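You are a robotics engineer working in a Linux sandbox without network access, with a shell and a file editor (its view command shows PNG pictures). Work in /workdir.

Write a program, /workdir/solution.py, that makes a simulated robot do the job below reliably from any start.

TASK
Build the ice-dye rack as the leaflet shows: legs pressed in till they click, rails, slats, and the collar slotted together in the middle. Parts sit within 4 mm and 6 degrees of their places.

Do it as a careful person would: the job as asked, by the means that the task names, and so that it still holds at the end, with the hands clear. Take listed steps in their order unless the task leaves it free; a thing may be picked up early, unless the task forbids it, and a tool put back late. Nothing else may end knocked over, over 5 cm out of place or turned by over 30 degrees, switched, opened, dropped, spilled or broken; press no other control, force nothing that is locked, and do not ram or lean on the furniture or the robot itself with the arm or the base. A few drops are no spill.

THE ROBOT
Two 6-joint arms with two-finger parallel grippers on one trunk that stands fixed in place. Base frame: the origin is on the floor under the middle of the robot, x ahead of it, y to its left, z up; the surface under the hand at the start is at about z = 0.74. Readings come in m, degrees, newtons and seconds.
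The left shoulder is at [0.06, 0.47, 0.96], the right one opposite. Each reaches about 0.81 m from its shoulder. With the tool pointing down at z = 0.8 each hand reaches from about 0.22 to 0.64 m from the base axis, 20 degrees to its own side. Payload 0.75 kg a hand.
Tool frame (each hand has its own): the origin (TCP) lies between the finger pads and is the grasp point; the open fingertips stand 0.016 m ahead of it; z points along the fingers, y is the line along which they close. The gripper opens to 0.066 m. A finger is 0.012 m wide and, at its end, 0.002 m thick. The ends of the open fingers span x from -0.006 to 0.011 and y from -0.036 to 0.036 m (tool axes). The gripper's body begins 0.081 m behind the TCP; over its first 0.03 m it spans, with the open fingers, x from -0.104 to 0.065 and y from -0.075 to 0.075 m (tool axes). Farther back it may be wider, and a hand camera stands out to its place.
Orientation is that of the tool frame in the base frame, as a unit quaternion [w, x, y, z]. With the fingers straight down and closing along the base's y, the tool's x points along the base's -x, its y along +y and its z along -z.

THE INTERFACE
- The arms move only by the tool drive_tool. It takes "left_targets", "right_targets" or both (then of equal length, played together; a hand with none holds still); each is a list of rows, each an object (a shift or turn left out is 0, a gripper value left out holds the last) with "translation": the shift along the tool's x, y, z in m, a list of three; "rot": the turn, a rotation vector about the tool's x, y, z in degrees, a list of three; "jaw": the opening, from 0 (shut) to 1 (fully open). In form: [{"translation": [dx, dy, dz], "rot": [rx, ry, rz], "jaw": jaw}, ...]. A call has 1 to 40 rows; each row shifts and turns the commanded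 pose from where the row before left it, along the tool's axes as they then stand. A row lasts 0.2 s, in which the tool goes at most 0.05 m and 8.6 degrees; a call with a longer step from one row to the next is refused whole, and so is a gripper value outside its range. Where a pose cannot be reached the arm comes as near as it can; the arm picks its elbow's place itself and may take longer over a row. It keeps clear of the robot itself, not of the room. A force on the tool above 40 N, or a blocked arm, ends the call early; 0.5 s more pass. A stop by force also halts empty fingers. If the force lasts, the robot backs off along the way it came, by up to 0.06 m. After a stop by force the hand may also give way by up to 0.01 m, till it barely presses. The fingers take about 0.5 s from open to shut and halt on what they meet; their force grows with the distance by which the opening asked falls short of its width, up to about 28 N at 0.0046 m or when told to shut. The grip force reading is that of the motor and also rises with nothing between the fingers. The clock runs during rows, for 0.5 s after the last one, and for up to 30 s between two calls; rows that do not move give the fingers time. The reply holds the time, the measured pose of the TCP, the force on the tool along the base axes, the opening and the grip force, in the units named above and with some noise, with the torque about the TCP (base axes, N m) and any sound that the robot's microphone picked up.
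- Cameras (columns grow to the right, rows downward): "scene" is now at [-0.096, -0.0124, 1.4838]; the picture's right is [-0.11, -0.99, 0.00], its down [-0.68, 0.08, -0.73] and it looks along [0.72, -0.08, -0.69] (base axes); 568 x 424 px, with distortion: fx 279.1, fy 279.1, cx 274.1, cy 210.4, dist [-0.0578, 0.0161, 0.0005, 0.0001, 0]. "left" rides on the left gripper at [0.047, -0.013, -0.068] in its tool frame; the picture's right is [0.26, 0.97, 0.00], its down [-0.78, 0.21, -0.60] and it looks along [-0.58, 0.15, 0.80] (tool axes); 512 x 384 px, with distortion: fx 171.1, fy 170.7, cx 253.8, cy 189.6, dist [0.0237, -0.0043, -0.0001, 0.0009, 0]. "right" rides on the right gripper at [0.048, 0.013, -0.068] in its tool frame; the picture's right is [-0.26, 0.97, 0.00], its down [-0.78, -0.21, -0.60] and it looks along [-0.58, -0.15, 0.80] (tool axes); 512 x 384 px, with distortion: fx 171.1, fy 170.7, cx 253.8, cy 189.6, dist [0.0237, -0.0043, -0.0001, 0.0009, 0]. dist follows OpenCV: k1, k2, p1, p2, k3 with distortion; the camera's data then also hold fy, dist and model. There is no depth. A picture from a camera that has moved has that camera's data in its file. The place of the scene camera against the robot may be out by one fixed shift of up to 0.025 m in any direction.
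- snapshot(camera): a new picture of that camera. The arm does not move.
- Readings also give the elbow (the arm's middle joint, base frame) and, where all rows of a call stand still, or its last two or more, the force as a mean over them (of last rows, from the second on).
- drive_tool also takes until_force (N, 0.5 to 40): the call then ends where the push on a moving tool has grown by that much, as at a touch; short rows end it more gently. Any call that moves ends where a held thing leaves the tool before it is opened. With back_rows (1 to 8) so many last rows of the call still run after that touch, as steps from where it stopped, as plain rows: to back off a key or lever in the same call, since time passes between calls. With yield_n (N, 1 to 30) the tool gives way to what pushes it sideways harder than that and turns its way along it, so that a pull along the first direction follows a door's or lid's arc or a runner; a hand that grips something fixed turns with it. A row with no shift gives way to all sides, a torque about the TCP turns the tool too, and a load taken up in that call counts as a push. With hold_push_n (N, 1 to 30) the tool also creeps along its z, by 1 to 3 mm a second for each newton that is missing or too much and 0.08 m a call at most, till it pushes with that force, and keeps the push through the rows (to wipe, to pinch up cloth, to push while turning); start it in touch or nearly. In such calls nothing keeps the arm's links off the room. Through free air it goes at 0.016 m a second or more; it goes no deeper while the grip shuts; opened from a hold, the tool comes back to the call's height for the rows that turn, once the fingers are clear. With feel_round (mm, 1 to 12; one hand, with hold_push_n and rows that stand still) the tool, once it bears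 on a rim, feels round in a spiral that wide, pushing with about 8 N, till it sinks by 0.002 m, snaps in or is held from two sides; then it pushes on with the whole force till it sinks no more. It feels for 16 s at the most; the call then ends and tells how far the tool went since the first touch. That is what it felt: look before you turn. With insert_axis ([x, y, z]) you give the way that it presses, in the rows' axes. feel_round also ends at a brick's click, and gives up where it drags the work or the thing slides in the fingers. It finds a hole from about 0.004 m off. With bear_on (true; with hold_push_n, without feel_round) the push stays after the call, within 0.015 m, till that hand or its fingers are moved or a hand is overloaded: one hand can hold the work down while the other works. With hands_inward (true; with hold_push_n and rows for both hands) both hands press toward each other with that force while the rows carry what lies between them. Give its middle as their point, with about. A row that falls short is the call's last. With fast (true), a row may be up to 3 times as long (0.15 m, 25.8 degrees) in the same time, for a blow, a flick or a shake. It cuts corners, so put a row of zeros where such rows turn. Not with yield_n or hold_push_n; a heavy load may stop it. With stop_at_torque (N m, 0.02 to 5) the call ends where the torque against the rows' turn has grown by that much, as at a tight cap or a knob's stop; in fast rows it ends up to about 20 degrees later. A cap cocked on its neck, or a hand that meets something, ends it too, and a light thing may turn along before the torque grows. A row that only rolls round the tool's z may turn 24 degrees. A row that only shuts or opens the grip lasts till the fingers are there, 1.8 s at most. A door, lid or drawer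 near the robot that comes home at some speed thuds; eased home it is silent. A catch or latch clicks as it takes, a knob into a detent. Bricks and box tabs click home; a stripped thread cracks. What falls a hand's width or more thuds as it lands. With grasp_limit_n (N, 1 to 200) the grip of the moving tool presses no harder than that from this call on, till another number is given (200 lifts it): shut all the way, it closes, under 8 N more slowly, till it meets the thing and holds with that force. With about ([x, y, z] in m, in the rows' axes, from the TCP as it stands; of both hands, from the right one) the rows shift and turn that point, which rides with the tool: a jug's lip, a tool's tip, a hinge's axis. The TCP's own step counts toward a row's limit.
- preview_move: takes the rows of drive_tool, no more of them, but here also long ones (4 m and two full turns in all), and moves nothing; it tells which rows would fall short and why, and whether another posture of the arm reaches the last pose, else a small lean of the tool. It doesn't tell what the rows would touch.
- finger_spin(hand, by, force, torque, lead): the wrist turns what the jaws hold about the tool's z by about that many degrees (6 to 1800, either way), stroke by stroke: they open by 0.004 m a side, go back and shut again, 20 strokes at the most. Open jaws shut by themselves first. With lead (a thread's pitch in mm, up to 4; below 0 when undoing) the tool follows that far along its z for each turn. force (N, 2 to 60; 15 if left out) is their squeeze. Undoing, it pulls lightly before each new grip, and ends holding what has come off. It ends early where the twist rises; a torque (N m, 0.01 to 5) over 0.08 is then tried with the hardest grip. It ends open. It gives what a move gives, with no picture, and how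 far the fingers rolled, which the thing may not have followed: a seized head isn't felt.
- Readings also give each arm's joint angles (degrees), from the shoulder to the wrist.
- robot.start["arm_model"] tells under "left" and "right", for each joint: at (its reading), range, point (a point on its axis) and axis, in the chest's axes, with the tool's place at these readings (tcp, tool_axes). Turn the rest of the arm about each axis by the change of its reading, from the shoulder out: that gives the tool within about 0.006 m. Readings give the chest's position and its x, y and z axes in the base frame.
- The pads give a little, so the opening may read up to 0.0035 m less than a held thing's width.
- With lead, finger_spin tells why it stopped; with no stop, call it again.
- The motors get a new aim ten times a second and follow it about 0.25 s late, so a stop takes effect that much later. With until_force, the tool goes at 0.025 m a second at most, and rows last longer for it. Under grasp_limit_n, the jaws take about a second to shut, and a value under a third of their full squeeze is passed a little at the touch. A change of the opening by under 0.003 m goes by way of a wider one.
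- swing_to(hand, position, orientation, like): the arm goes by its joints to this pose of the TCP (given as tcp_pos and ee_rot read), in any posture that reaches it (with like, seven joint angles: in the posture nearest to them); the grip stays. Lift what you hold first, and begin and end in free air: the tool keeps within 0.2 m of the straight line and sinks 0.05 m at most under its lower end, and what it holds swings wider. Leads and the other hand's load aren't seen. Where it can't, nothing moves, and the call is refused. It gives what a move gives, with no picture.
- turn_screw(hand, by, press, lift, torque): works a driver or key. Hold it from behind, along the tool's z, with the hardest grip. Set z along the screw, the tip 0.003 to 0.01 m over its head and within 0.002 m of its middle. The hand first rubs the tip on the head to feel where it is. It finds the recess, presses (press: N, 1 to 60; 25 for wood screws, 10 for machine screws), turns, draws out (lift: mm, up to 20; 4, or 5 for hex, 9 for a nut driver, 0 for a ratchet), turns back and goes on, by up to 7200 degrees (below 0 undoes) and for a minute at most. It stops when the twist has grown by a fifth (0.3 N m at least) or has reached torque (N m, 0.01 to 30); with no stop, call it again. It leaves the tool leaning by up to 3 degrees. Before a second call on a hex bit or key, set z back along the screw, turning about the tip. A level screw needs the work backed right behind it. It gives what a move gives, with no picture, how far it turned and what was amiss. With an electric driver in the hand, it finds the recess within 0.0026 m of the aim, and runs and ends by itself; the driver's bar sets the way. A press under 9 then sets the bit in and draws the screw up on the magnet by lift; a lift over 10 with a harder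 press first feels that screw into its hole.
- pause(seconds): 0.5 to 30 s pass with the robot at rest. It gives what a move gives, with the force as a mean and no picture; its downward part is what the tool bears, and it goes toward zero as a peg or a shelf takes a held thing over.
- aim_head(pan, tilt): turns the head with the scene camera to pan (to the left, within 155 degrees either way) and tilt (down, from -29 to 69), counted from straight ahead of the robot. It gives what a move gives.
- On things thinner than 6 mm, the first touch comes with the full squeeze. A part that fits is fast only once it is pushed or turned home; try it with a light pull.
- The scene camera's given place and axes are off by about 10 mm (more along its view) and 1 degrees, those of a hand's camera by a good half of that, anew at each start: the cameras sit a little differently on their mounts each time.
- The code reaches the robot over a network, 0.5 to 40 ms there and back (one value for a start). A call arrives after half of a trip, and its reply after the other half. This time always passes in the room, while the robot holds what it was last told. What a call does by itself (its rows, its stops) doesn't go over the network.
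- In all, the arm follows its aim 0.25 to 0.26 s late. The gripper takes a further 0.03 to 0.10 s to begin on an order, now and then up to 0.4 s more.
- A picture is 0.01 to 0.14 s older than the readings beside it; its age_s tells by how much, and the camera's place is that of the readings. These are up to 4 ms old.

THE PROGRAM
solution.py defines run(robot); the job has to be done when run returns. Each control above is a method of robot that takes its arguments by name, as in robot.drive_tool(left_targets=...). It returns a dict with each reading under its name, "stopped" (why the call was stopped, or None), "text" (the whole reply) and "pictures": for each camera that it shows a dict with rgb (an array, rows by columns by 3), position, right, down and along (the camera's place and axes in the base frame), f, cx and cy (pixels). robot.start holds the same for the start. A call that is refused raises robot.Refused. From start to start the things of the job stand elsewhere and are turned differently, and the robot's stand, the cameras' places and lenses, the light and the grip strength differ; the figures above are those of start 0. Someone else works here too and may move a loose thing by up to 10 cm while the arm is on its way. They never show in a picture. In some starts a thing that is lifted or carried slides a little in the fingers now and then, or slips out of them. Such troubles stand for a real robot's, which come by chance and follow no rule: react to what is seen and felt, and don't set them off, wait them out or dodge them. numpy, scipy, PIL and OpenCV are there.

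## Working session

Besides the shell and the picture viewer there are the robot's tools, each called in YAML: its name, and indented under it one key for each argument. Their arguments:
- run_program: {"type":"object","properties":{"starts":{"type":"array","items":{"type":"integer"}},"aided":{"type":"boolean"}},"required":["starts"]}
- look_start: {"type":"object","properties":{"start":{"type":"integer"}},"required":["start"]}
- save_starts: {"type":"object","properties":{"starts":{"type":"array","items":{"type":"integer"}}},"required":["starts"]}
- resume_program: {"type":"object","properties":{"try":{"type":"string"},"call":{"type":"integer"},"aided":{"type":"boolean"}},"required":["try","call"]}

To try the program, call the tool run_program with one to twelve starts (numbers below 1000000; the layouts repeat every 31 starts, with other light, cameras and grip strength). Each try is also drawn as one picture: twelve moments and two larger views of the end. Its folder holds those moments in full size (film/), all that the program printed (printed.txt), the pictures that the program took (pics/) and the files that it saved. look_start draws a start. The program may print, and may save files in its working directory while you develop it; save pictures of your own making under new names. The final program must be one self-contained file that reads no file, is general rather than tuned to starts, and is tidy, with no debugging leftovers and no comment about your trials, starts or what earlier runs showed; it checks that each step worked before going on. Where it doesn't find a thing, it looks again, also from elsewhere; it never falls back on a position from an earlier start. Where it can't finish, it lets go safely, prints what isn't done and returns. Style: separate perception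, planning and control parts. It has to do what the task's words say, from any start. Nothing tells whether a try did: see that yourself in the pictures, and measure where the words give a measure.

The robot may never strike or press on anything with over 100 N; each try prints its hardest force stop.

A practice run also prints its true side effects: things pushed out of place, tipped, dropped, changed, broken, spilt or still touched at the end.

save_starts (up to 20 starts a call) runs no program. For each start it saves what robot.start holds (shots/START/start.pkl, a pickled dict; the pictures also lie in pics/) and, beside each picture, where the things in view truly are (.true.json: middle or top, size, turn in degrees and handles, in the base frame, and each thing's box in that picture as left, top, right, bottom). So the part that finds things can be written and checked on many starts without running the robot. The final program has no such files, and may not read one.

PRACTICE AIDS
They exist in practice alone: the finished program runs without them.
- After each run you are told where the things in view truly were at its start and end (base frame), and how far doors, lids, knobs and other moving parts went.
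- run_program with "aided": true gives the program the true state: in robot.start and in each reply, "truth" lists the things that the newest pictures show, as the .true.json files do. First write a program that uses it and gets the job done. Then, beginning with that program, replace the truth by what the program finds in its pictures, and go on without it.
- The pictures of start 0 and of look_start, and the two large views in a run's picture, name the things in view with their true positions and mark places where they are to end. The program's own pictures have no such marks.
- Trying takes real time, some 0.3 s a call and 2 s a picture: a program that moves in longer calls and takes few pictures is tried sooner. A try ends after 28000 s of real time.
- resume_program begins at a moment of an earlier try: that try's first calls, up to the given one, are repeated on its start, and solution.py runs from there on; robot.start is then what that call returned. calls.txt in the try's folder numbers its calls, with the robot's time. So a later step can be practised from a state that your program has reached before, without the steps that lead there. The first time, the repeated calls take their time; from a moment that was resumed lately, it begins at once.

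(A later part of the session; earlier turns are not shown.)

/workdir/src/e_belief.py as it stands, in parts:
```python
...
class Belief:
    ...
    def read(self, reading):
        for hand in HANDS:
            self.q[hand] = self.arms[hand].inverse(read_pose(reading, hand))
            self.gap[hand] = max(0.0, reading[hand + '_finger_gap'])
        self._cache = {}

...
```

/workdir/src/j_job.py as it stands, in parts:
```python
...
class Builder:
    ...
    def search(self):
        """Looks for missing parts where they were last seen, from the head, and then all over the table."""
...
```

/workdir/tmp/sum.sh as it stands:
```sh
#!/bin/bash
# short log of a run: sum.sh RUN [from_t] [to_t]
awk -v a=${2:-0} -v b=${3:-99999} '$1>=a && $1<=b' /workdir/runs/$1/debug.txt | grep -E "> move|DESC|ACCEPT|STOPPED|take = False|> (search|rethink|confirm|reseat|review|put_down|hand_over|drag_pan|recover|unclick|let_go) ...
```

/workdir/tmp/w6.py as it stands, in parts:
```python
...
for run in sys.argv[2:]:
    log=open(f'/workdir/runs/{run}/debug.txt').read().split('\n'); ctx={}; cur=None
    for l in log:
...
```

```bash
cd /workdir; grep -v "steer\|look\|grip\|ANCHOR\|bear" tmp/mockrun/debug18.txt | tail -30 | cut -c1-170; cat tmp/top.py | head -30; cat tmp/p1.py | head -30
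```

```text
 258.5   22  < rethink = True
 258.5   22  > review 3
 263.9   22  < pan_place (seat(rail 0 -68) seat(slat -72 0) seat(slat -36 0) seat(slat 0 0) seat(slat 36 0) seat(slat 72 0) seat(long wall 0 -46) seat(long wall 0 46) sea
 263.9   24  > move plan cinf None None -> None None
 263.9   24  < move = False
 263.9   26  > move plan cinf None None -> None None
 263.9   26  < move = False
 263.9   26  > move plan cinf None None -> None None
 263.9   26  < move = False
 263.9   26  > rethink
 263.9   26   > inspect ra3
 263.9   26   > search
 263.9   26   < search = True
 263.9   26  < rethink = True
 263.9   26  > review 3
 269.3   26  < pan_place (seat(rail 0 -68) seat(slat -72 0) seat(slat -36 0) seat(slat 0 0) seat(slat 36 0) seat(slat 72 0) seat(long wall 0 -46) seat(long wall 0 46) sea
 269.3   28  > move plan cinf None None -> None None
 269.3   28  < move = False
 269.3   30  > move plan cinf None None -> None None
 269.3   30  < move = False
 269.3   30  > move plan cinf None None -> None None
 269.3   30  < move = False
 269.3   30  > rethink
 269.3   30  < rethink = False
 269.3   30  > finish
 272.4   30  END ra2 seat(rail 0 68) [ 0.  0. -0.]
 272.4   30  END le17 seat(leg -105 68) [-0. -0. -0.]
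 272.4   30  END le18 seat(leg 105 68) [ 0.  0. -0.]
 272.4   30  END le19 seat(leg -105 -68) [0. 0. 0.]
 272.4   30  END le20 seat(leg 105 -68) [-0. -0. -0.]
import sys; _a=sys.argv; sys.argv=['x']
exec(open('/workdir/tmp/p1.py').read())
COL={'pan':(150,150,150),'leg':(0,0,0),'rail':(0,150,0),'slat':(180,180,100),'long wall':(255,0,0),'short wall':(0,120,255)}
def draw(b,S=420,extra=()):
    img=np.full((int(0.68*S),int(1.15*S),3),255,np.uint8)
    px=lambda P:np.round(np.c_[(0.52-P[:,1])*S,(0.86-P[:,0])*S]).astype(np.int32)
    B=b.pose(b.board)
    cv2.polylines(img,[cv2.convexHull(px(apply(B,b.board.shape.corners)))],True,(200,200,200))
    for h in FITTINGS.hulls+LEAFLET.hulls: cv2.polylines(img,[cv2.convexHull(px(apply(B,h)))],True,(200,100,200))
    for p in b.things():
        for h in p.shape.hulls: cv2.polylines(img,[cv2.convexHull(px(apply(b.pose(p),h)))],True,COL[p.kind])
    for sy in (0.47,-0.47):
        for r in (0.597,0.735): cv2.circle(img,tuple(px(np.array([[0.06,sy]]))[0].tolist()),int(r*S),(220,220,220))
    return img
if __name__=='__main__' and _a[0].endswith('top.py'):
    ims=[]
    for s in map(int,_a[1:]):
        im=draw(truth_belief(s)); cv2.putText(im,str(s),(5,20),0,0.7,(0,0,255),2); ims.append(im)
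    while len(ims)%3: ims.append(ims[0]*0+255)
    cv2.imwrite('/workdir/tmp/a.png',np.vstack([np.hstack(ims[i:i+3]) for i in range(0,len(ims),3)]))
# offline planner run on true layouts
exec(open('/workdir/tmp/off.py').read())
np.set_printoptions(precision=0,suppress=True)
def truth_belief(s):
    start=pickle.load(open(f'/workdir/shots/{s}/start.pkl','rb')); b=Belief(start)
    rows=open('/workdir/tmp/table.txt').read().split('== start ')[s+1].split('\n')[1:]
    import re
    slats=[]
    for r in rows:
        m=re.match(r'\s+(.*?)\s+\[(.*?)\] yaw\s+(\S+) tilt\s+(\S+)',r)
        if not m or m[1] not in KIND: continue
        kind=KIND[m[1]]; c=np.array(eval(m[2])); yaw=float(m[3])*DEG; tilt=float(m[4])
        R=rot(EZ*(yaw+(kind=='slat' or (kind=='leg' and tilt>45))*math.pi/2))
        if kind=='leg' and tilt>45: R=R@QUARTER_Y
        elif tilt>45 and kind!='slat': R=R@QUARTER_X
        p=next(p for p in b.of_kind(kind) if p.lost); b.put(p,pose(c,R),np.zeros((6,6))); p.lost=False; p.sightings=3
        if kind=='slat' and abs(abs(yaw/DEG)-90)<0.6: slats.append(c)
    xs=[round(c[0]-0.057,3) for c in slats]; bx=min((0.45,0.5,0.55),key=lambda v:-sum(abs(x-v)<0.0015 for x in xs))
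    ys=[c[1] for c in slats if abs(c[0]-0.057-bx)<0.0015]
    by=max((-0.135,-0.085,-0.035,0.015,0.065),key=lambda v:sum(any(abs(y-v-0.19-0.045*k)<0.0015 for k in range(5)) for y in ys))
    b.put(b.board,pose((bx,by,BOARD_TOP)),np.zeros((6,6))); b.board.lost=False
    return b
def lean(w): G=w.grasp.T; return math.degrees(math.asin(np.clip(cross(w.grasp.approach,G[:3,2])@G[:3,1],-1,1)))
def show(p,k): return '%s%s%s%.1f'%(k[:2]+('~' if p.pick.grasp.start is not p.pick.grasp.T else '^' if len(p.pick.grasp.slacks)==1 else ''),p.pick.hand[0],'>H' if p.taker else '>R' if p.seat.base is None else ':',p.cost)
if __name__=='__main__' and sys.argv[0].endswith('p1.py'):
  for s in map(int,sys.argv[1:]):
    b=truth_belief(s); pl=Planner(b); seats=leaflet_seats(b.pan); t=time.time(); out=[]
    T=pl.pan_place(seats); now=b.pose(b.pan); block=pl.in_the_way(T) if T is not now else []
    out.append('board%s pan%s move%s'%(b.pose(b.board)[:2,3]*1000,now[:2,3]*1000,(T-now)[:2,3]*1000)); t1=time.time()-t
    for p in block:
```

```bash
cd /workdir; grep -v "steer\|look\|grip\|ANCHOR\|bear" tmp/mockrun/debug18.txt | awk '$1>170 && $1<259' | cut -c1-150 | head -40; grep pan_place tmp/mockrun/debug18.txt | sed 's/(.*)//' | head -3; timeout 100 python3 tmp/top.py 18 23 4
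```

```text
 179.2   14     SOUND 'snap'
 179.2   14     DESCENDED True h -2.0 beside 0.0 ['snap']
 179.2   14    < lower = True
 179.2   14    > release le18 r[site [-2.2 -2.2 12. ] lean 15 open 40 c0.0] seat(leg 105 68)
 179.9   14     SOUND 'snap'
 183.0   14    < release = 
 183.0   14    ACCEPT? le18 [ 0.  0. -0.] 0.0 mm 0.0 deg
 183.0   14  < move = True
 183.0   14  > review 3
 187.6   14  > move plan c3.0 ra2 l[site [86.4  0.   7.6] lean 45 open 29 c1.2] -> l[site [86.4  0.   7.6] lean 45 open 40 c0.5] seat(rail 0 68)
 189.9   14   > take ra2 l[site [86.4  0.   7.6] lean 45 open 29 c1.2]
 199.6   14   < take = True
 201.1   14   > deliver ra2 seat(rail 0 68)
 201.1   14    > lower ra2 l[site [-86.4   0.    7.6] lean 45 open 40 c0.5] seat(rail 0 68) [-0. -0. -0.  0.  0.  0.]
 214.6   14     DESCENDED True h -1.5 beside 0.0 []
 214.6   14    < lower = True
 214.6   14    > release ra2 l[site [-86.4   0.    7.6] lean 45 open 40 c0.5] seat(rail 0 68)
 218.2   14    < release = 
 218.2   14    ACCEPT? ra2 [ 0.  0. -0.] 0.0 mm 0.0 deg
 218.2   14  < move = True
 218.2   14  > move plan c0.4 ra3 l[site [-24.3   0.   10.9] lean -30 open 40 c0.1] -> l[site [-24.3   0.   10.9] lean -30 open 40 c0.0] seat(rail 0 -
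 218.2   14   > take ra3 l[site [-24.3   0.   10.9] lean -30 open 40 c0.1]
 230.1   14   < take = True
 231.6   14   > deliver ra3 seat(rail 0 -68)
 231.6   14    > lower ra3 l[site [-24.3   0.   10.9] lean -30 open 40 c0.0] seat(rail 0 -68) [-0. -0.  0.  0. -0.  0.]
 239.9   14     STOPPED slip
 239.9   14     DESCENDED None h 15.3 beside 0.0 []
 241.5   14    < lower = False
 241.5   14  < move = True
 241.5   14  > search
 248.9   14  < search = True
 248.9   14  > review 3
 253.1   16  > move plan cinf None None -> None None
 253.1   16  < move = False
 253.1   18  > move plan cinf None None -> None None
 253.1   18  < move = False
 253.1   18  > move plan cinf None None -> None None
 253.1   18  < move = False
 253.1   18  > rethink
 253.1   18   > inspect ra3
  14.8   11  < pan_place  = [477. -85. 761.]
 258.5   18  < pan_place  = [477.1 -85.1 761. ]
 263.9   22  < pan_place  = [477.1 -85.1 761. ]
```

View /workdir/tmp/a.png

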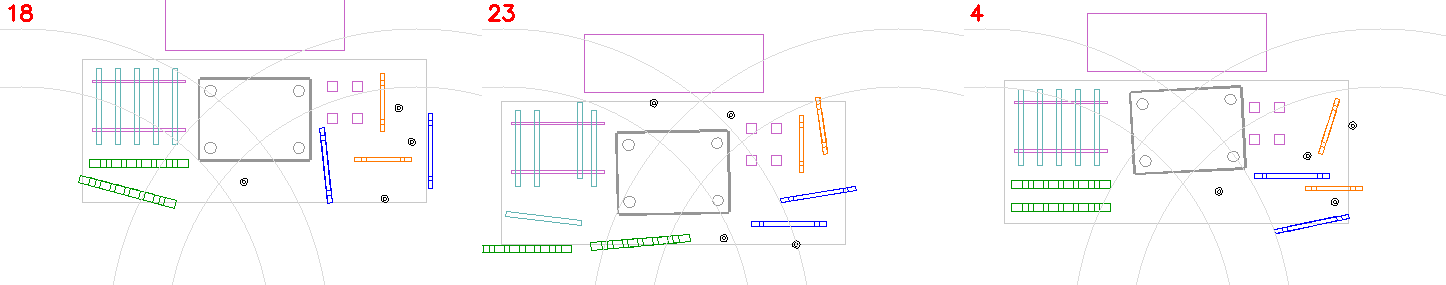

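run_program:
  starts: [173,178,167,179,182,184,155,157,166,147]
  aided: true

```text
start 173: the program ran to its end; ended at 885 s after 833 calls; force stops 0; side effects: none; picture: runs/029_start173/film.png
truly, at the start (base frame, m): drip pan middle [0.577, -0.085, 0.761], turned -90.0 degrees; notched rail middle [0.405, 0.218, 0.76], turned -105.0 degrees; notched rail middle [0.472, 0.19, 0.76], turned -90.0 degrees; rack slat middle [0.607, 0.285, 0.761], turned -90.0 degrees; rack slat middle [0.607, 0.24, 0.761], turned -90.0 degrees; rack slat middle [0.607, 0.195, 0.761], turned -90.0 degrees; rack slat middle [0.607, 0.15, 0.761], turned -90.0 degrees; rack slat middle [0.607, 0.105, 0.761], turned -90.0 degrees; long collar wall middle [0.502, -0.504, 0.76], turned -180.0 degrees; short collar wall middle [0.617, -0.39, 0.769], turned -180.0 degrees; long collar wall middle [0.467, -0.255, 0.769], turned -174.0 degrees; short collar wall middle [0.481, -0.391, 0.769], turned -90.0 degrees; rack leg middle [0.428, -0.06, 0.781], turned -130.0 degrees; rack leg middle [0.604, -0.428, 0.781], turned -1.0 degrees; rack leg middle [0.523, -0.459, 0.781], turned 140.0 degrees; rack leg middle [0.387, -0.395, 0.781], turned 102.0 degrees
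truly, at the end (base frame, m): drip pan middle [0.48, -0.09, 0.761], turned -91.0 degrees; notched rail middle [0.548, -0.091, 0.821], turned -91.0 degrees; notched rail middle [0.413, -0.088, 0.821], turned -91.0 degrees; rack slat middle [0.483, -0.017, 0.83], turned -91.0 degrees; rack slat middle [0.481, -0.053, 0.83], turned -91.0 degrees; rack slat middle [0.48, -0.089, 0.83], turned 89.0 degrees; rack slat middle [0.48, -0.125, 0.83], turned 89.0 degrees; rack slat middle [0.479, -0.161, 0.83], turned 89.0 degrees; long collar wall middle [0.435, -0.088, 0.856], turned -91.0 degrees; short collar wall middle [0.479, -0.155, 0.856], turned 179.0 degrees; long collar wall middle [0.527, -0.09, 0.856], turned 88.0 degrees; short collar wall middle [0.482, -0.024, 0.856], turned -1.0 degrees; rack leg middle [0.55, 0.014, 0.791], turned 125.0 degrees; rack leg middle [0.546, -0.196, 0.791], turned -93.0 degrees; rack leg middle [0.414, 0.016, 0.791], turned -109.0 degrees; rack leg middle [0.41, -0.193, 0.791], turned 116.0 degrees
The rack is built.

start 178: the program ran to its end; ended at 607 s after 578 calls; force stops 0; side effects: none; picture: runs/029_start178/film.png
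truly, at the start (base frame, m): drip pan middle [0.45, 0.066, 0.761], turned -89.0 degrees; notched rail middle [0.268, 0.425, 0.751], turned 90.0 degrees; notched rail middle [0.284, 0.144, 0.76], turned 95.0 degrees; rack slat middle [0.507, 0.435, 0.761], turned -90.0 degrees; rack slat middle [0.507, 0.39, 0.761], turned -90.0 degrees; rack slat middle [0.341, 0.374, 0.755], turned -7.0 degrees; rack slat middle [0.527, 0.287, 0.761], turned -90.0 degrees; rack slat middle [0.507, 0.255, 0.761], turned -90.0 degrees; long collar wall middle [0.328, -0.21, 0.769], turned -90.0 degrees; short collar wall middle [0.518, -0.24, 0.769], turned -180.0 degrees; long collar wall middle [0.398, -0.28, 0.769], turned -81.0 degrees; short collar wall middle [0.562, -0.288, 0.769], turned 8.0 degrees; rack leg middle [0.615, 0.112, 0.781], turned -166.0 degrees; rack leg middle [0.279, -0.227, 0.781], turned 85.0 degrees; rack leg middle [0.587, -0.072, 0.781], turned -153.0 degrees; rack leg middle [0.294, -0.055, 0.781], turned -73.0 degrees
truly, at the end (base frame, m): drip pan middle [0.451, 0.066, 0.761], turned -89.0 degrees; notched rail middle [0.383, 0.065, 0.821], turned -89.0 degrees; notched rail middle [0.519, 0.067, 0.821], turned -89.0 degrees; rack slat middle [0.45, 0.138, 0.83], turned -89.0 degrees; rack slat middle [0.452, 0.03, 0.83], turned 91.0 degrees; rack slat middle [0.452, -0.006, 0.83], turned -89.0 degrees; rack slat middle [0.451, 0.066, 0.83], turned -89.0 degrees; rack slat middle [0.451, 0.101, 0.83], turned -89.0 degrees; long collar wall middle [0.406, 0.065, 0.856], turned 91.0 degrees; short collar wall middle [0.451, 0.131, 0.856], turned 1.0 degrees; long collar wall middle [0.498, 0.066, 0.856], turned -89.0 degrees; short collar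 wall middle [0.453, -0.001, 0.856], turned 1.0 degrees; rack leg middle [0.517, 0.172, 0.791], turned -135.0 degrees; rack leg middle [0.385, -0.04, 0.791], turned 100.0 degrees; rack leg middle [0.521, -0.038, 0.791], turned -122.0 degrees; rack leg middle [0.381, 0.17, 0.791], turned -88.0 degrees
The rack is built.

start 167: the program ran to its end; ended at 651 s after 609 calls; force stops 0; side effects: none; picture: runs/029_start167/film.png
truly, at the start (base frame, m): drip pan middle [0.528, -0.035, 0.761], turned -90.0 degrees; notched rail middle [0.367, 0.24, 0.76], turned -90.0 degrees; notched rail middle [0.425, 0.387, 0.759], turned 89.0 degrees; rack slat middle [0.557, 0.335, 0.761], turned -90.0 degrees; rack slat middle [0.557, 0.29, 0.761], turned -90.0 degrees; rack slat middle [0.557, 0.245, 0.761], turned -90.0 degrees; rack slat middle [0.557, 0.2, 0.761], turned -90.0 degrees; rack slat middle [0.557, 0.155, 0.761], turned -90.0 degrees; long collar wall middle [0.347, -0.363, 0.769], turned -98.0 degrees; short collar wall middle [0.383, -0.106, 0.769], turned 72.0 degrees; long collar wall middle [0.447, -0.28, 0.769], turned 99.0 degrees; short collar wall middle [0.466, -0.492, 0.76], turned 20.0 degrees; rack leg middle [0.567, -0.208, 0.781], turned 90.0 degrees; rack leg middle [0.498, -0.273, 0.781], turned 101.0 degrees; rack leg middle [0.643, -0.281, 0.781], turned -55.0 degrees; rack leg middle [0.666, -0.19, 0.781], turned 77.0 degrees
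truly, at the end (base frame, m): drip pan middle [0.432, -0.037, 0.761], turned -91.0 degrees; notched rail middle [0.364, -0.036, 0.821], turned 89.0 degrees; notched rail middle [0.501, -0.037, 0.821], turned -91.0 degrees; rack slat middle [0.431, 0.0, 0.83], turned -90.0 degrees; rack slat middle [0.434, 0.035, 0.83], turned -90.0 degrees; rack slat middle [0.433, -0.037, 0.83], turned -90.0 degrees; rack slat middle [0.433, -0.073, 0.83], turned -90.0 degrees; rack slat middle [0.432, -0.108, 0.83], turned 90.0 degrees; long collar wall middle [0.386, -0.036, 0.856], turned -91.0 degrees; short collar wall middle [0.431, -0.103, 0.856], turned -1.0 degrees; long collar wall middle [0.478, -0.038, 0.856], turned 89.0 degrees; short collar wall middle [0.433, 0.029, 0.856], turned 179.0 degrees; rack leg middle [0.365, 0.069, 0.791], turned 119.0 degrees; rack leg middle [0.362, -0.141, 0.791], turned 129.0 degrees; rack leg middle [0.501, 0.067, 0.791], turned 48.0 degrees; rack leg middle [0.498, -0.143, 0.791], turned 135.0 degrees
The rack is built.

start 179: the program ran to its end; ended at 735 s after 686 calls; force stops 0; side effects: none; picture: runs/029_start179/film.png
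truly, at the start (base frame, m): drip pan middle [0.478, -0.035, 0.761], turned -90.0 degrees; notched rail middle [0.296, 0.201, 0.76], turned 108.0 degrees; notched rail middle [0.372, 0.24, 0.76], turned -90.0 degrees; rack slat middle [0.508, 0.298, 0.761], turned 75.0 degrees; rack slat middle [0.574, 0.369, 0.755], turned -88.0 degrees; rack slat middle [0.507, 0.245, 0.761], turned -90.0 degrees; rack slat middle [0.507, 0.2, 0.761], turned -90.0 degrees; rack slat middle [0.507, 0.155, 0.761], turned -90.0 degrees; long collar wall middle [0.297, -0.194, 0.769], turned 97.0 degrees; short collar wall middle [0.609, -0.315, 0.769], turned 7.0 degrees; long collar wall middle [0.355, -0.391, 0.769], turned -91.0 degrees; short collar wall middle [0.404, -0.2, 0.769], turned 7.0 degrees; rack leg middle [0.607, -0.118, 0.781], turned 79.0 degrees; rack leg middle [0.415, -0.403, 0.781], turned -129.0 degrees; rack leg middle [0.304, -0.383, 0.781], turned -88.0 degrees; rack leg middle [0.598, -0.259, 0.781], turned -116.0 degrees
truly, at the end (base frame, m): drip pan middle [0.382, -0.037, 0.761], turned -91.0 degrees; notched rail middle [0.451, -0.038, 0.821], turned -91.0 degrees; notched rail middle [0.315, -0.037, 0.821], turned -91.0 degrees; rack slat middle [0.382, -0.038, 0.83], turned -90.0 degrees; rack slat middle [0.384, 0.034, 0.83], turned -90.0 degrees; rack slat middle [0.384, -0.002, 0.83], turned -90.0 degrees; rack slat middle [0.38, -0.074, 0.83], turned -90.0 degrees; rack slat middle [0.382, -0.109, 0.83], turned 90.0 degrees; long collar wall middle [0.336, -0.037, 0.856], turned 89.0 degrees; short collar wall middle [0.383, 0.029, 0.856], turned 0.0 degrees; long collar wall middle [0.428, -0.038, 0.856], turned 89.0 degrees; short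 collar wall middle [0.381, -0.103, 0.856], turned -1.0 degrees; rack leg middle [0.451, 0.067, 0.791], turned 109.0 degrees; rack leg middle [0.449, -0.143, 0.791], turned -100.0 degrees; rack leg middle [0.313, -0.142, 0.791], turned -59.0 degrees; rack leg middle [0.315, 0.068, 0.791], turned -71.0 degrees
The rack is built.

start 182: the program ran to its end; ended at 1024 s after 910 calls; force stops 0; side effects: none; picture: runs/029_start182/film.png
truly, at the start (base frame, m): drip pan middle [0.512, -0.065, 0.761], turned -177.0 degrees; notched rail middle [0.314, 0.133, 0.751], turned 89.0 degrees; notched rail middle [0.422, 0.24, 0.76], turned -90.0 degrees; rack slat middle [0.558, 0.335, 0.761], turned -90.0 degrees; rack slat middle [0.558, 0.29, 0.761], turned -90.0 degrees; rack slat middle [0.558, 0.245, 0.761], turned -90.0 degrees; rack slat middle [0.558, 0.2, 0.761], turned -90.0 degrees; rack slat middle [0.558, 0.155, 0.761], turned -90.0 degrees; long collar wall middle [0.378, -0.31, 0.769], turned -90.0 degrees; short collar wall middle [0.435, -0.496, 0.76], turned 14.0 degrees; long collar wall middle [0.443, -0.31, 0.769], turned -90.0 degrees; short collar wall middle [0.567, -0.342, 0.769], turned -98.0 degrees; rack leg middle [0.346, -0.274, 0.781], turned -110.0 degrees; rack leg middle [0.491, -0.202, 0.781], turned 130.0 degrees; rack leg middle [0.578, -0.202, 0.781], turned 59.0 degrees; rack leg middle [0.33, -0.099, 0.781], turned -78.0 degrees
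truly, at the end (base frame, m): drip pan middle [0.479, -0.048, 0.761], turned -175.0 degrees; notched rail middle [0.485, -0.116, 0.821], turned 5.0 degrees; notched rail middle [0.472, 0.019, 0.821], turned -175.0 degrees; rack slat middle [0.551, -0.043, 0.83], turned -175.0 degrees; rack slat middle [0.514, -0.045, 0.83], turned -175.0 degrees; rack slat middle [0.478, -0.048, 0.83], turned -175.0 degrees; rack slat middle [0.443, -0.051, 0.83], turned -175.0 degrees; rack slat middle [0.407, -0.055, 0.83], turned -175.0 degrees; long collar wall middle [0.475, -0.003, 0.856], turned -175.0 degrees; short collar wall middle [0.545, -0.042, 0.856], turned -85.0 degrees; long collar wall middle [0.483, -0.094, 0.856], turned -175.0 degrees; short collar wall middle [0.414, -0.054, 0.856], turned -85.0 degrees; rack leg middle [0.38, -0.125, 0.791], turned -57.0 degrees; rack leg middle [0.578, 0.029, 0.791], turned -135.0 degrees; rack leg middle [0.369, 0.011, 0.791], turned 94.0 degrees; rack leg middle [0.59, -0.107, 0.791], turned -13.0 degrees
The rack is built.

start 184: the program ran to its end; ended at 756 s after 696 calls; force stops 0; side effects: none; picture: runs/029_start184/film.png
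truly, at the start (base frame, m): drip pan middle [0.527, 0.015, 0.761], turned -90.0 degrees; notched rail middle [0.339, 0.33, 0.76], turned 105.0 degrees; notched rail middle [0.422, 0.29, 0.76], turned -90.0 degrees; rack slat middle [0.599, 0.412, 0.755], turned -75.0 degrees; rack slat middle [0.557, 0.34, 0.761], turned -90.0 degrees; rack slat middle [0.557, 0.295, 0.761], turned -90.0 degrees; rack slat middle [0.557, 0.25, 0.761], turned -90.0 degrees; rack slat middle [0.557, 0.205, 0.761], turned -90.0 degrees; long collar wall middle [0.361, -0.201, 0.769], turned 67.0 degrees; short collar wall middle [0.55, -0.31, 0.769], turned -92.0 degrees; long collar wall middle [0.442, -0.26, 0.769], turned -90.0 degrees; short collar wall middle [0.397, -0.383, 0.769], turned -94.0 degrees; rack leg middle [0.405, -0.018, 0.781], turned 100.0 degrees; rack leg middle [0.353, -0.056, 0.781], turned -69.0 degrees; rack leg middle [0.694, -0.283, 0.772], turned -125.0 degrees; rack leg middle [0.662, -0.175, 0.781], turned -162.0 degrees
truly, at the end (base frame, m): drip pan middle [0.433, 0.023, 0.761], turned -92.0 degrees; notched rail middle [0.502, 0.021, 0.821], turned -92.0 degrees; notched rail middle [0.366, 0.026, 0.821], turned -92.0 degrees; rack slat middle [0.438, 0.095, 0.83], turned -92.0 degrees; rack slat middle [0.432, -0.013, 0.83], turned -92.0 degrees; rack slat middle [0.433, 0.023, 0.83], turned -92.0 degrees; rack slat middle [0.435, 0.059, 0.83], turned -92.0 degrees; rack slat middle [0.432, -0.049, 0.83], turned -92.0 degrees; long collar wall middle [0.387, 0.024, 0.856], turned -92.0 degrees; short collar wall middle [0.43, -0.044, 0.856], turned 178.0 degrees; long collar wall middle [0.479, 0.021, 0.856], turned -92.0 degrees; short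 collar wall middle [0.435, 0.089, 0.856], turned 178.0 degrees; rack leg middle [0.362, -0.08, 0.791], turned 113.0 degrees; rack leg middle [0.505, 0.125, 0.791], turned -116.0 degrees; rack leg middle [0.369, 0.13, 0.791], turned -98.0 degrees; rack leg middle [0.498, -0.085, 0.791], turned -103.0 degrees
The rack is built.

start 155: the program ran to its end; ended at 755 s after 641 calls; force stops 0; side effects: none; picture: runs/029_start155/film.png
truly, at the start (base frame, m): drip pan middle [0.485, -0.026, 0.761], turned 173.0 degrees; notched rail middle [0.367, 0.29, 0.76], turned -90.0 degrees; notched rail middle [0.422, 0.29, 0.76], turned -90.0 degrees; rack slat middle [0.569, 0.39, 0.761], turned -90.0 degrees; rack slat middle [0.306, 0.323, 0.746], turned 0.0 degrees; rack slat middle [0.607, 0.301, 0.761], turned -98.0 degrees; rack slat middle [0.557, 0.25, 0.761], turned -90.0 degrees; rack slat middle [0.557, 0.205, 0.761], turned -90.0 degrees; long collar wall middle [0.349, -0.276, 0.769], turned -110.0 degrees; short collar wall middle [0.569, -0.274, 0.769], turned 177.0 degrees; long collar wall middle [0.54, -0.423, 0.767], turned 99.0 degrees; short collar wall middle [0.708, -0.293, 0.749], turned -76.0 degrees; rack leg middle [0.619, 0.166, 0.781], turned 78.0 degrees; rack leg middle [0.412, -0.318, 0.781], turned 144.0 degrees; rack leg middle [0.561, 0.151, 0.781], turned -79.0 degrees; rack leg middle [0.309, -0.143, 0.772], turned 94.0 degrees
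truly, at the end (base frame, m): drip pan middle [0.483, -0.026, 0.761], turned 173.0 degrees; notched rail middle [0.474, -0.094, 0.821], turned 173.0 degrees; notched rail middle [0.491, 0.041, 0.821], turned -7.0 degrees; rack slat middle [0.482, -0.028, 0.83], turned 173.0 degrees; rack slat middle [0.518, -0.032, 0.83], turned 173.0 degrees; rack slat middle [0.447, -0.02, 0.83], turned 173.0 degrees; rack slat middle [0.411, -0.017, 0.83], turned 173.0 degrees; rack slat middle [0.554, -0.033, 0.83], turned 173.0 degrees; long collar wall middle [0.477, -0.072, 0.856], turned -7.0 degrees; short collar wall middle [0.418, -0.017, 0.856], turned -97.0 degrees; long collar wall middle [0.489, 0.019, 0.856], turned -7.0 degrees; short collar wall middle [0.548, -0.035, 0.856], turned 83.0 degrees; rack leg middle [0.37, -0.08, 0.791], turned 41.0 degrees; rack leg middle [0.387, 0.055, 0.791], turned 107.0 degrees; rack leg middle [0.578, -0.107, 0.791], turned 28.0 degrees; bandana middle [0.686, -0.46, 0.765], its own corners [[0.665, -0.48, 0.741], [0.592, -0.407, 0.747], [0.672, -0.509, 0.765], [0.808, -0.466, 0.741]], 17% lying open
The rack is built.

start 157: the program ran to its end; ended at 844 s after 746 calls; force stops 0; side effects: none; picture: runs/029_start157/film.png
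truly, at the start (base frame, m): drip pan middle [0.469, 0.048, 0.761], turned 179.0 degrees; notched rail middle [0.36, 0.32, 0.76], turned -85.0 degrees; notched rail middle [0.422, 0.34, 0.76], turned -90.0 degrees; rack slat middle [0.439, 0.49, 0.746], turned -86.0 degrees; rack slat middle [0.585, 0.413, 0.759], turned 120.0 degrees; rack slat middle [0.319, 0.303, 0.746], turned -179.0 degrees; rack slat middle [0.571, 0.321, 0.761], turned -81.0 degrees; rack slat middle [0.557, 0.255, 0.761], turned -90.0 degrees; long collar wall middle [0.357, -0.296, 0.769], turned 109.0 degrees; short collar wall middle [0.533, -0.392, 0.765], turned 77.0 degrees; long collar wall middle [0.387, -0.164, 0.769], turned 15.0 degrees; short collar wall middle [0.567, -0.3, 0.769], turned -180.0 degrees; rack leg middle [0.409, -0.102, 0.781], turned 159.0 degrees; rack leg middle [0.664, -0.068, 0.781], turned 9.0 degrees; rack leg middle [0.709, -0.245, 0.749], turned 87.0 degrees; rack leg middle [0.567, -0.198, 0.781], turned 167.0 degrees
truly, at the end (base frame, m): drip pan middle [0.469, 0.049, 0.761], turned 179.0 degrees; notched rail middle [0.468, -0.02, 0.821], turned 179.0 degrees; notched rail middle [0.471, 0.116, 0.821], turned -1.0 degrees; rack slat middle [0.47, 0.049, 0.83], turned -1.0 degrees; rack slat middle [0.542, 0.047, 0.83], turned -1.0 degrees; rack slat middle [0.434, 0.049, 0.83], turned -1.0 degrees; rack slat middle [0.398, 0.05, 0.83], turned 179.0 degrees; rack slat middle [0.505, 0.049, 0.83], turned 179.0 degrees; long collar wall middle [0.471, 0.094, 0.856], turned -1.0 degrees; short collar wall middle [0.404, 0.049, 0.856], turned 89.0 degrees; long collar wall middle [0.47, 0.002, 0.856], turned 179.0 degrees; short collar wall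 middle [0.537, 0.047, 0.856], turned -91.0 degrees; rack leg middle [0.363, -0.017, 0.791], turned 172.0 degrees; rack leg middle [0.573, -0.022, 0.791], turned 113.0 degrees; rack leg middle [0.366, 0.119, 0.791], turned -119.0 degrees; bandana middle [0.686, -0.41, 0.765], its own corners [[0.665, -0.43, 0.741], [0.592, -0.357, 0.747], [0.672, -0.459, 0.765], [0.808, -0.416, 0.741]], 17% lying open
The rack is built.

start 166: the program ran to its end; ended at 804 s after 710 calls; force stops 0; side effects: none; picture: runs/029_start166/film.png
truly, at the start (base frame, m): drip pan middle [0.478, -0.035, 0.761], turned -90.0 degrees; notched rail middle [0.317, 0.24, 0.76], turned -90.0 degrees; notched rail middle [0.372, 0.24, 0.76], turned -90.0 degrees; rack slat middle [0.507, 0.335, 0.761], turned -90.0 degrees; rack slat middle [0.507, 0.29, 0.761], turned -90.0 degrees; rack slat middle [0.609, 0.26, 0.757], turned 91.0 degrees; rack slat middle [0.507, 0.2, 0.761], turned -90.0 degrees; rack slat middle [0.285, 0.217, 0.755], turned 179.0 degrees; long collar wall middle [0.288, -0.299, 0.769], turned -99.0 degrees; short collar wall middle [0.657, -0.34, 0.745], turned -97.0 degrees; long collar wall middle [0.393, -0.31, 0.769], turned -90.0 degrees; short collar wall middle [0.518, -0.4, 0.769], turned -180.0 degrees; rack leg middle [0.618, -0.13, 0.781], turned -104.0 degrees; rack leg middle [0.544, -0.369, 0.781], turned -88.0 degrees; rack leg middle [0.326, -0.067, 0.781], turned 68.0 degrees; rack leg middle [0.514, -0.311, 0.781], turned 1.0 degrees
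truly, at the end (base frame, m): drip pan middle [0.378, -0.043, 0.761], turned -91.0 degrees; notched rail middle [0.31, -0.042, 0.821], turned 89.0 degrees; notched rail middle [0.446, -0.044, 0.821], turned 89.0 degrees; rack slat middle [0.378, -0.043, 0.83], turned 89.0 degrees; rack slat middle [0.379, -0.007, 0.83], turned -91.0 degrees; rack slat middle [0.38, 0.029, 0.83], turned 89.0 degrees; rack slat middle [0.376, -0.115, 0.83], turned 89.0 degrees; rack slat middle [0.377, -0.079, 0.83], turned 89.0 degrees; long collar wall middle [0.331, -0.041, 0.856], turned -91.0 degrees; short collar wall middle [0.377, -0.108, 0.856], turned 179.0 degrees; long collar wall middle [0.423, -0.042, 0.856], turned -91.0 degrees; short collar wall middle [0.378, 0.024, 0.856], turned -1.0 degrees; rack leg middle [0.448, 0.061, 0.791], turned -75.0 degrees; rack leg middle [0.308, -0.146, 0.791], turned -119.0 degrees; rack leg middle [0.443, -0.149, 0.791], turned 22.0 degrees; rack leg middle [0.312, 0.064, 0.791], turned 29.0 degrees
The rack is built.

start 147: the program ran to its end; ended at 642 s after 612 calls; force stops 0; side effects: none; picture: runs/029_start147/film.png
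truly, at the start (base frame, m): drip pan middle [0.45, 0.066, 0.761], turned -89.0 degrees; notched rail middle [0.268, 0.425, 0.751], turned 90.0 degrees; notched rail middle [0.284, 0.144, 0.76], turned 95.0 degrees; rack slat middle [0.508, 0.435, 0.761], turned -90.0 degrees; rack slat middle [0.508, 0.39, 0.761], turned -90.0 degrees; rack slat middle [0.341, 0.374, 0.755], turned -7.0 degrees; rack slat middle [0.527, 0.287, 0.761], turned -90.0 degrees; rack slat middle [0.508, 0.255, 0.761], turned -90.0 degrees; long collar wall middle [0.327, -0.21, 0.769], turned -90.0 degrees; short collar wall middle [0.517, -0.24, 0.769], turned 180.0 degrees; long collar wall middle [0.398, -0.28, 0.769], turned -81.0 degrees; short collar wall middle [0.562, -0.288, 0.769], turned 8.0 degrees; rack leg middle [0.615, 0.112, 0.781], turned -166.0 degrees; rack leg middle [0.279, -0.227, 0.781], turned 85.0 degrees; rack leg middle [0.587, -0.072, 0.781], turned -153.0 degrees; rack leg middle [0.294, -0.055, 0.781], turned -74.0 degrees
truly, at the end (base frame, m): drip pan middle [0.451, 0.066, 0.761], turned -89.0 degrees; notched rail middle [0.383, 0.065, 0.821], turned -89.0 degrees; notched rail middle [0.519, 0.066, 0.821], turned -89.0 degrees; rack slat middle [0.449, 0.138, 0.83], turned -89.0 degrees; rack slat middle [0.454, 0.03, 0.83], turned 91.0 degrees; rack slat middle [0.453, -0.006, 0.83], turned -89.0 degrees; rack slat middle [0.452, 0.065, 0.83], turned -89.0 degrees; rack slat middle [0.45, 0.101, 0.83], turned -89.0 degrees; long collar wall middle [0.406, 0.066, 0.856], turned 91.0 degrees; short collar wall middle [0.451, 0.132, 0.856], turned 1.0 degrees; long collar wall middle [0.498, 0.067, 0.856], turned -89.0 degrees; short collar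 wall middle [0.453, 0.001, 0.856], turned 1.0 degrees; rack leg middle [0.517, 0.172, 0.791], turned -136.0 degrees; rack leg middle [0.521, -0.038, 0.791], turned 175.0 degrees; rack leg middle [0.381, 0.17, 0.791], turned -106.0 degrees; rack leg middle [0.385, -0.04, 0.791], turned -94.0 degrees
The rack is built.
```

```bash
cd /workdir; cp -r src tmp/src_ctx11a; cat > tmp/ev.sh <<'EOF'
#!/bin/bash
# event counts per run: ev.sh runs/029*
for r in "$@"; do python3 - $r <<'E'
import sys,re,collections
L=open(sys.argv[1]+'/debug.txt').read().split('\n') if __import__('os').path.exists(sys.argv[1]+'/debug.txt') else []
cur=None;c=collections.Counter()
for l in L:
    m=re.search(r'> lower (\w\w)\d+ .*lean (-?\d+)',l)
    if m: cur=m[1]; lean=m[2]
    if 'DESCENDED False' in l or 'DESCENDED None' in l: c['D'+cur+(lean if cur=='le' else '')]+=1
    m=re.search(r'> (reseat|put_down|confirm) (\w\w)',l)
    if m and m[1]!='confirm': c[m[1][:2]+'-'+m[2]]+=1
    if 'take = False' in l: c['takeF']+=1
    if 'STOPPED' in l: c['STOP('+re.sub(r'.*\): ','',l.split('STOPPED')[1])[:22].strip()+')']+=1
    if '> search' in l: c['search']+=1
    if '> rethink' in l: c['rethink']+=1
    if "SOUND" in l and 'thud' in l: c['thud']+=1
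    if "SOUND" in l and 'pop' in l: c['pop']+=1
if L: print(sys.argv[1][5:],L[-2].split()[0],' '.join(f'{k}:{v}' for k,v in c.items() if (k,v)!=('search',1)))
E
done
EOF
chmod +x tmp/ev.sh; tmp/ev.sh runs/029*; timeout 300 python3 tmp/fe.py $(cd runs; ls -d 029*)
```

```text
029_start147 642.4 re-lo:1
029_start155 755.4 
029_start157 844.3 search:4 STOP(the held thing left th):1 rethink:1
029_start166 804.0 Dle-15:1 re-sl:1
029_start167 651.0 
029_start173 884.6 re-sl:1 Dsh:4 pu-sh:1 re-lo:2
029_start178 607.0 search:2
029_start179 735.1 Dle15:1 re-sl:1
029_start182 1024.2 search:2 re-lo:1 re-sh:1 re-sl:1
029_start184 756.4 
029_start147 ra2 1.4(0.8) ra3 0.7(1.0) lo4 1.5(1.1) lo5 1.2(0.6) sh7 1.5(1.3) sh8 1.4(1.5) sl10 1.3(0.8) sl11 1.0(1.2) sl12 2.5(1.8) sl13 1.0(1.3) sl14 1.6(1.4)
029_start155 ra2 1.1(0.6) ra3 0.9(0.3) lo4 0.8(0.2) lo5 0.9(0.3) sh7 0.9(0.4) sh8 0.9(0.7) sl10 2.5(2.3) sl11 2.3(1.6) sl12 1.0(0.7) sl13 1.5(1.3) sl14 1.7(1.3)
029_start157 ra2 1.4(0.7) ra3 1.3(0.9) lo4 1.5(0.7) lo5 2.4(0.7) sh7 2.0(0.7) sh8 2.2(1.9) sl10 1.3(0.7) sl11 1.4(0.7) sl12 1.1(1.2) sl13 1.2(0.5) sl14 1.5(0.6)
029_start166 ra2 0.8(0.8) ra3 0.8(1.2) lo4 1.6(1.0) lo5 2.3(0.9) sh7 1.3(1.3) sh8 1.9(0.6) sl10 0.7(1.4) sl11 0.7(1.0) sl12 0.8(0.6) sl13 0.7(0.8) sl14 0.8(0.9)
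029_start167 ra2 0.7(1.4) ra3 1.6(1.5) lo4 0.8(0.4) lo5 0.8(0.5) sh7 0.7(0.3) sh8 0.7(0.5) sl10 1.2(1.2) sl11 1.2(1.0) sl12 1.6(1.3) sl13 1.7(1.5) sl14 2.0(1.1)
029_start173 ra2 1.4(1.2) ra3 0.8(0.7) lo4 1.5(1.1) lo5 1.7(1.1) sh7 1.0(1.3) sh8 1.2(1.0) sl10 1.3(0.6) sl11 1.2(0.6) sl12 2.1(0.7) sl13 1.4(0.6) sl14 1.3(0.4)
029_start178 ra2 0.7(0.6) ra3 0.7(0.4) lo4 1.2(0.8) lo5 1.5(1.2) sh7 1.5(1.5) sh8 1.7(1.0) sl10 0.8(0.8) sl11 1.4(0.8) sl12 0.8(1.1) sl13 0.7(0.3) sl14 0.8(0.4)
029_start179 ra2 1.4(0.9) ra3 1.3(1.4) lo4 0.9(0.2) lo5 0.8(0.3) sh7 0.8(0.9) sh8 0.8(0.7) sl10 1.2(0.6) sl11 2.1(1.3) sl12 2.1(1.3) sl13 0.9(0.7) sl14 1.8(0.9)
029_start182 ra2 1.6(1.0) ra3 0.8(1.2) lo4 0.7(1.1) lo5 1.1(0.7) sh7 1.1(0.5) sh8 0.8(1.2) sl10 1.1(1.1) sl11 1.2(1.0) sl12 1.4(1.8) sl13 0.7(0.7) sl14 1.1(0.8)
029_start184 ra2 1.3(1.3) ra3 1.4(0.9) lo4 0.9(0.6) lo5 0.8(0.5) sh7 1.5(0.9) sh8 0.7(0.5) sl10 0.7(1.1) sl11 1.6(1.1) sl12 0.7(1.1) sl13 1.0(0.7) sl14 2.6(1.8)
rail 20 true mean [ 0.1 -0.4 -0.7] sd [0.6 0.5 0. ] belief-true mean [-0.1 -0.1  0.4] sd [0.5 0.5 0.3] max [0.9 1.1 0.9]
long wall 20 true mean [ 0.3 -0.3 -0.7] sd [0.8 0.7 0. ] belief-true mean [-0.2 -0.   0.6] sd [0.5 0.6 0.2] max [1.4 1.3 1.5]
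short wall 20 true mean [ 0.2 -0.2 -0.7] sd [0.8 0.7 0. ] belief-true mean [ 0.  -0.2  0.5] sd [0.4 0.4 0.2] max [0.8 0.9 0.9]
slat 50 true mean [ 0.1 -0.4 -0.7] sd [0.7 1.  0. ] belief-true mean [-0.2  0.1  0.4] sd [0.6 0.5 0.2] max [1.4 1.  0.7]
```

```bash
cd /workdir; tmp/sum.sh 029_start157 | grep -B8 -A8 "STOPPED\|rethink" | head -60; echo; tmp/sum.sh 029_start173 560 | head -50
```

```text
305 MOVE c0.8 sl10 l 45 -> l 45 seat(slat 72 0)
338 D True h 0.1 beside 1.0 []
342 ACCEPT? sl10 [ 0.7  0.3 -0.1] 0.7 mm 0.2 deg
342 MOVE c0.8 sl12 l -15 -> l -15 seat(slat 36 0)
367 D True h -0.4 beside 0.9 []
371 ACCEPT? sl12 [ 0.2  1.4 -0. ] 1.4 mm 0.1 deg
371 MOVE c1.8 sl14 l 15 -> l 15 seat(slat 0 0)
383 > search
384 STOPPED stopped in row 3 (left hand): the held thing left the tool; the commanded pose is now the measured
384 > recover
388 > search
441 > review 4
451 MOVE c3.3 sl13 l askew 15 -> l askew 15 seat(slat 0 0)
478 D True h -0.5 beside 0.7 []
482 ACCEPT? sl13 [ 0.4  1.  -0. ] 1.1 mm 0.3 deg
482 > confirm sl13 seat(slat 0 0) 0.4
494 > rethink
494 > search
534 > review 4
544 MOVE c1.7 sl14 l 15 -> l 15 seat(slat -36 0)
576 D True h -0.7 beside 0.5 []
581 ACCEPT? sl14 [ 0.5 -3.8 -0.1] 3.9 mm 0.2 deg
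581 > confirm sl14 seat(slat -36 0) 0.4
593 > review 5
606 MOVE c3.1 lo4 r 30 HANDOVER -> l -30 seat(long wall 0 46)

561 D True h -0.4 beside 1.0 []
565 ACCEPT? sl12 [-0.5  0.1 -0.2] 0.6 mm 0.2 deg
565 > review 5
575 MOVE c0.0 lo5 r 0 -> r 0 seat(long wall 0 46)
597 D True h 2.5 beside 0.6 []
601 ACCEPT? lo5 [ 0.6 -1.1 -0.9] 1.6 mm 1.0 deg
601 MOVE c0.5 lo4 r 15 -> r 15 seat(long wall 0 -46)
626 D True h 1.0 beside 0.8 []
631 ACCEPT? lo4 [ 0.1 -0.5 -0.1] 0.5 mm 0.6 deg
631 > review 6
639 MOVE c0.4 sh7 r 30 -> r 30 seat(short wall 66 0)
669 D True h -1.8 beside 1.8 []
673 ACCEPT? sh7 [ 0.3 -0.9  0.1] 1.0 mm 0.3 deg
673 MOVE c0.0 sh8 r 0 -> r 0 seat(short wall -66 0)
706 D False h 17.1 beside 1.5 []
722 D False h 11.1 beside 1.3 []
739 D False h 15.4 beside 2.7 []
757 D False h 17.7 beside 0.9 []
760 > put_down sh8
772 > confirm ra2 seat(rail 0 68) 2
784 > confirm lo4 seat(long wall 0 -46) 2
791 > reseat lo4 seat(long wall 0 -46)
809 ACCEPT? lo4 [-2.  -1.6  0.1] 2.5 mm 0.2 deg
809 > confirm lo4 seat(long wall 0 -46) 0.4
815 > confirm lo5 seat(long wall 0 46) 2
821 > reseat lo5 seat(long wall 0 46)
838 ACCEPT? lo5 [ 0.1 -1.   0. ] 1.0 mm 0.3 deg
838 MOVE c0.0 sh8 r 0 -> r 0 seat(short wall -66 0)
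870 D True h 0.6 beside 0.3 []
874 ACCEPT? sh8 [ 0.9 -0.7 -0. ] 1.1 mm 0.1 deg
874 > review None
```

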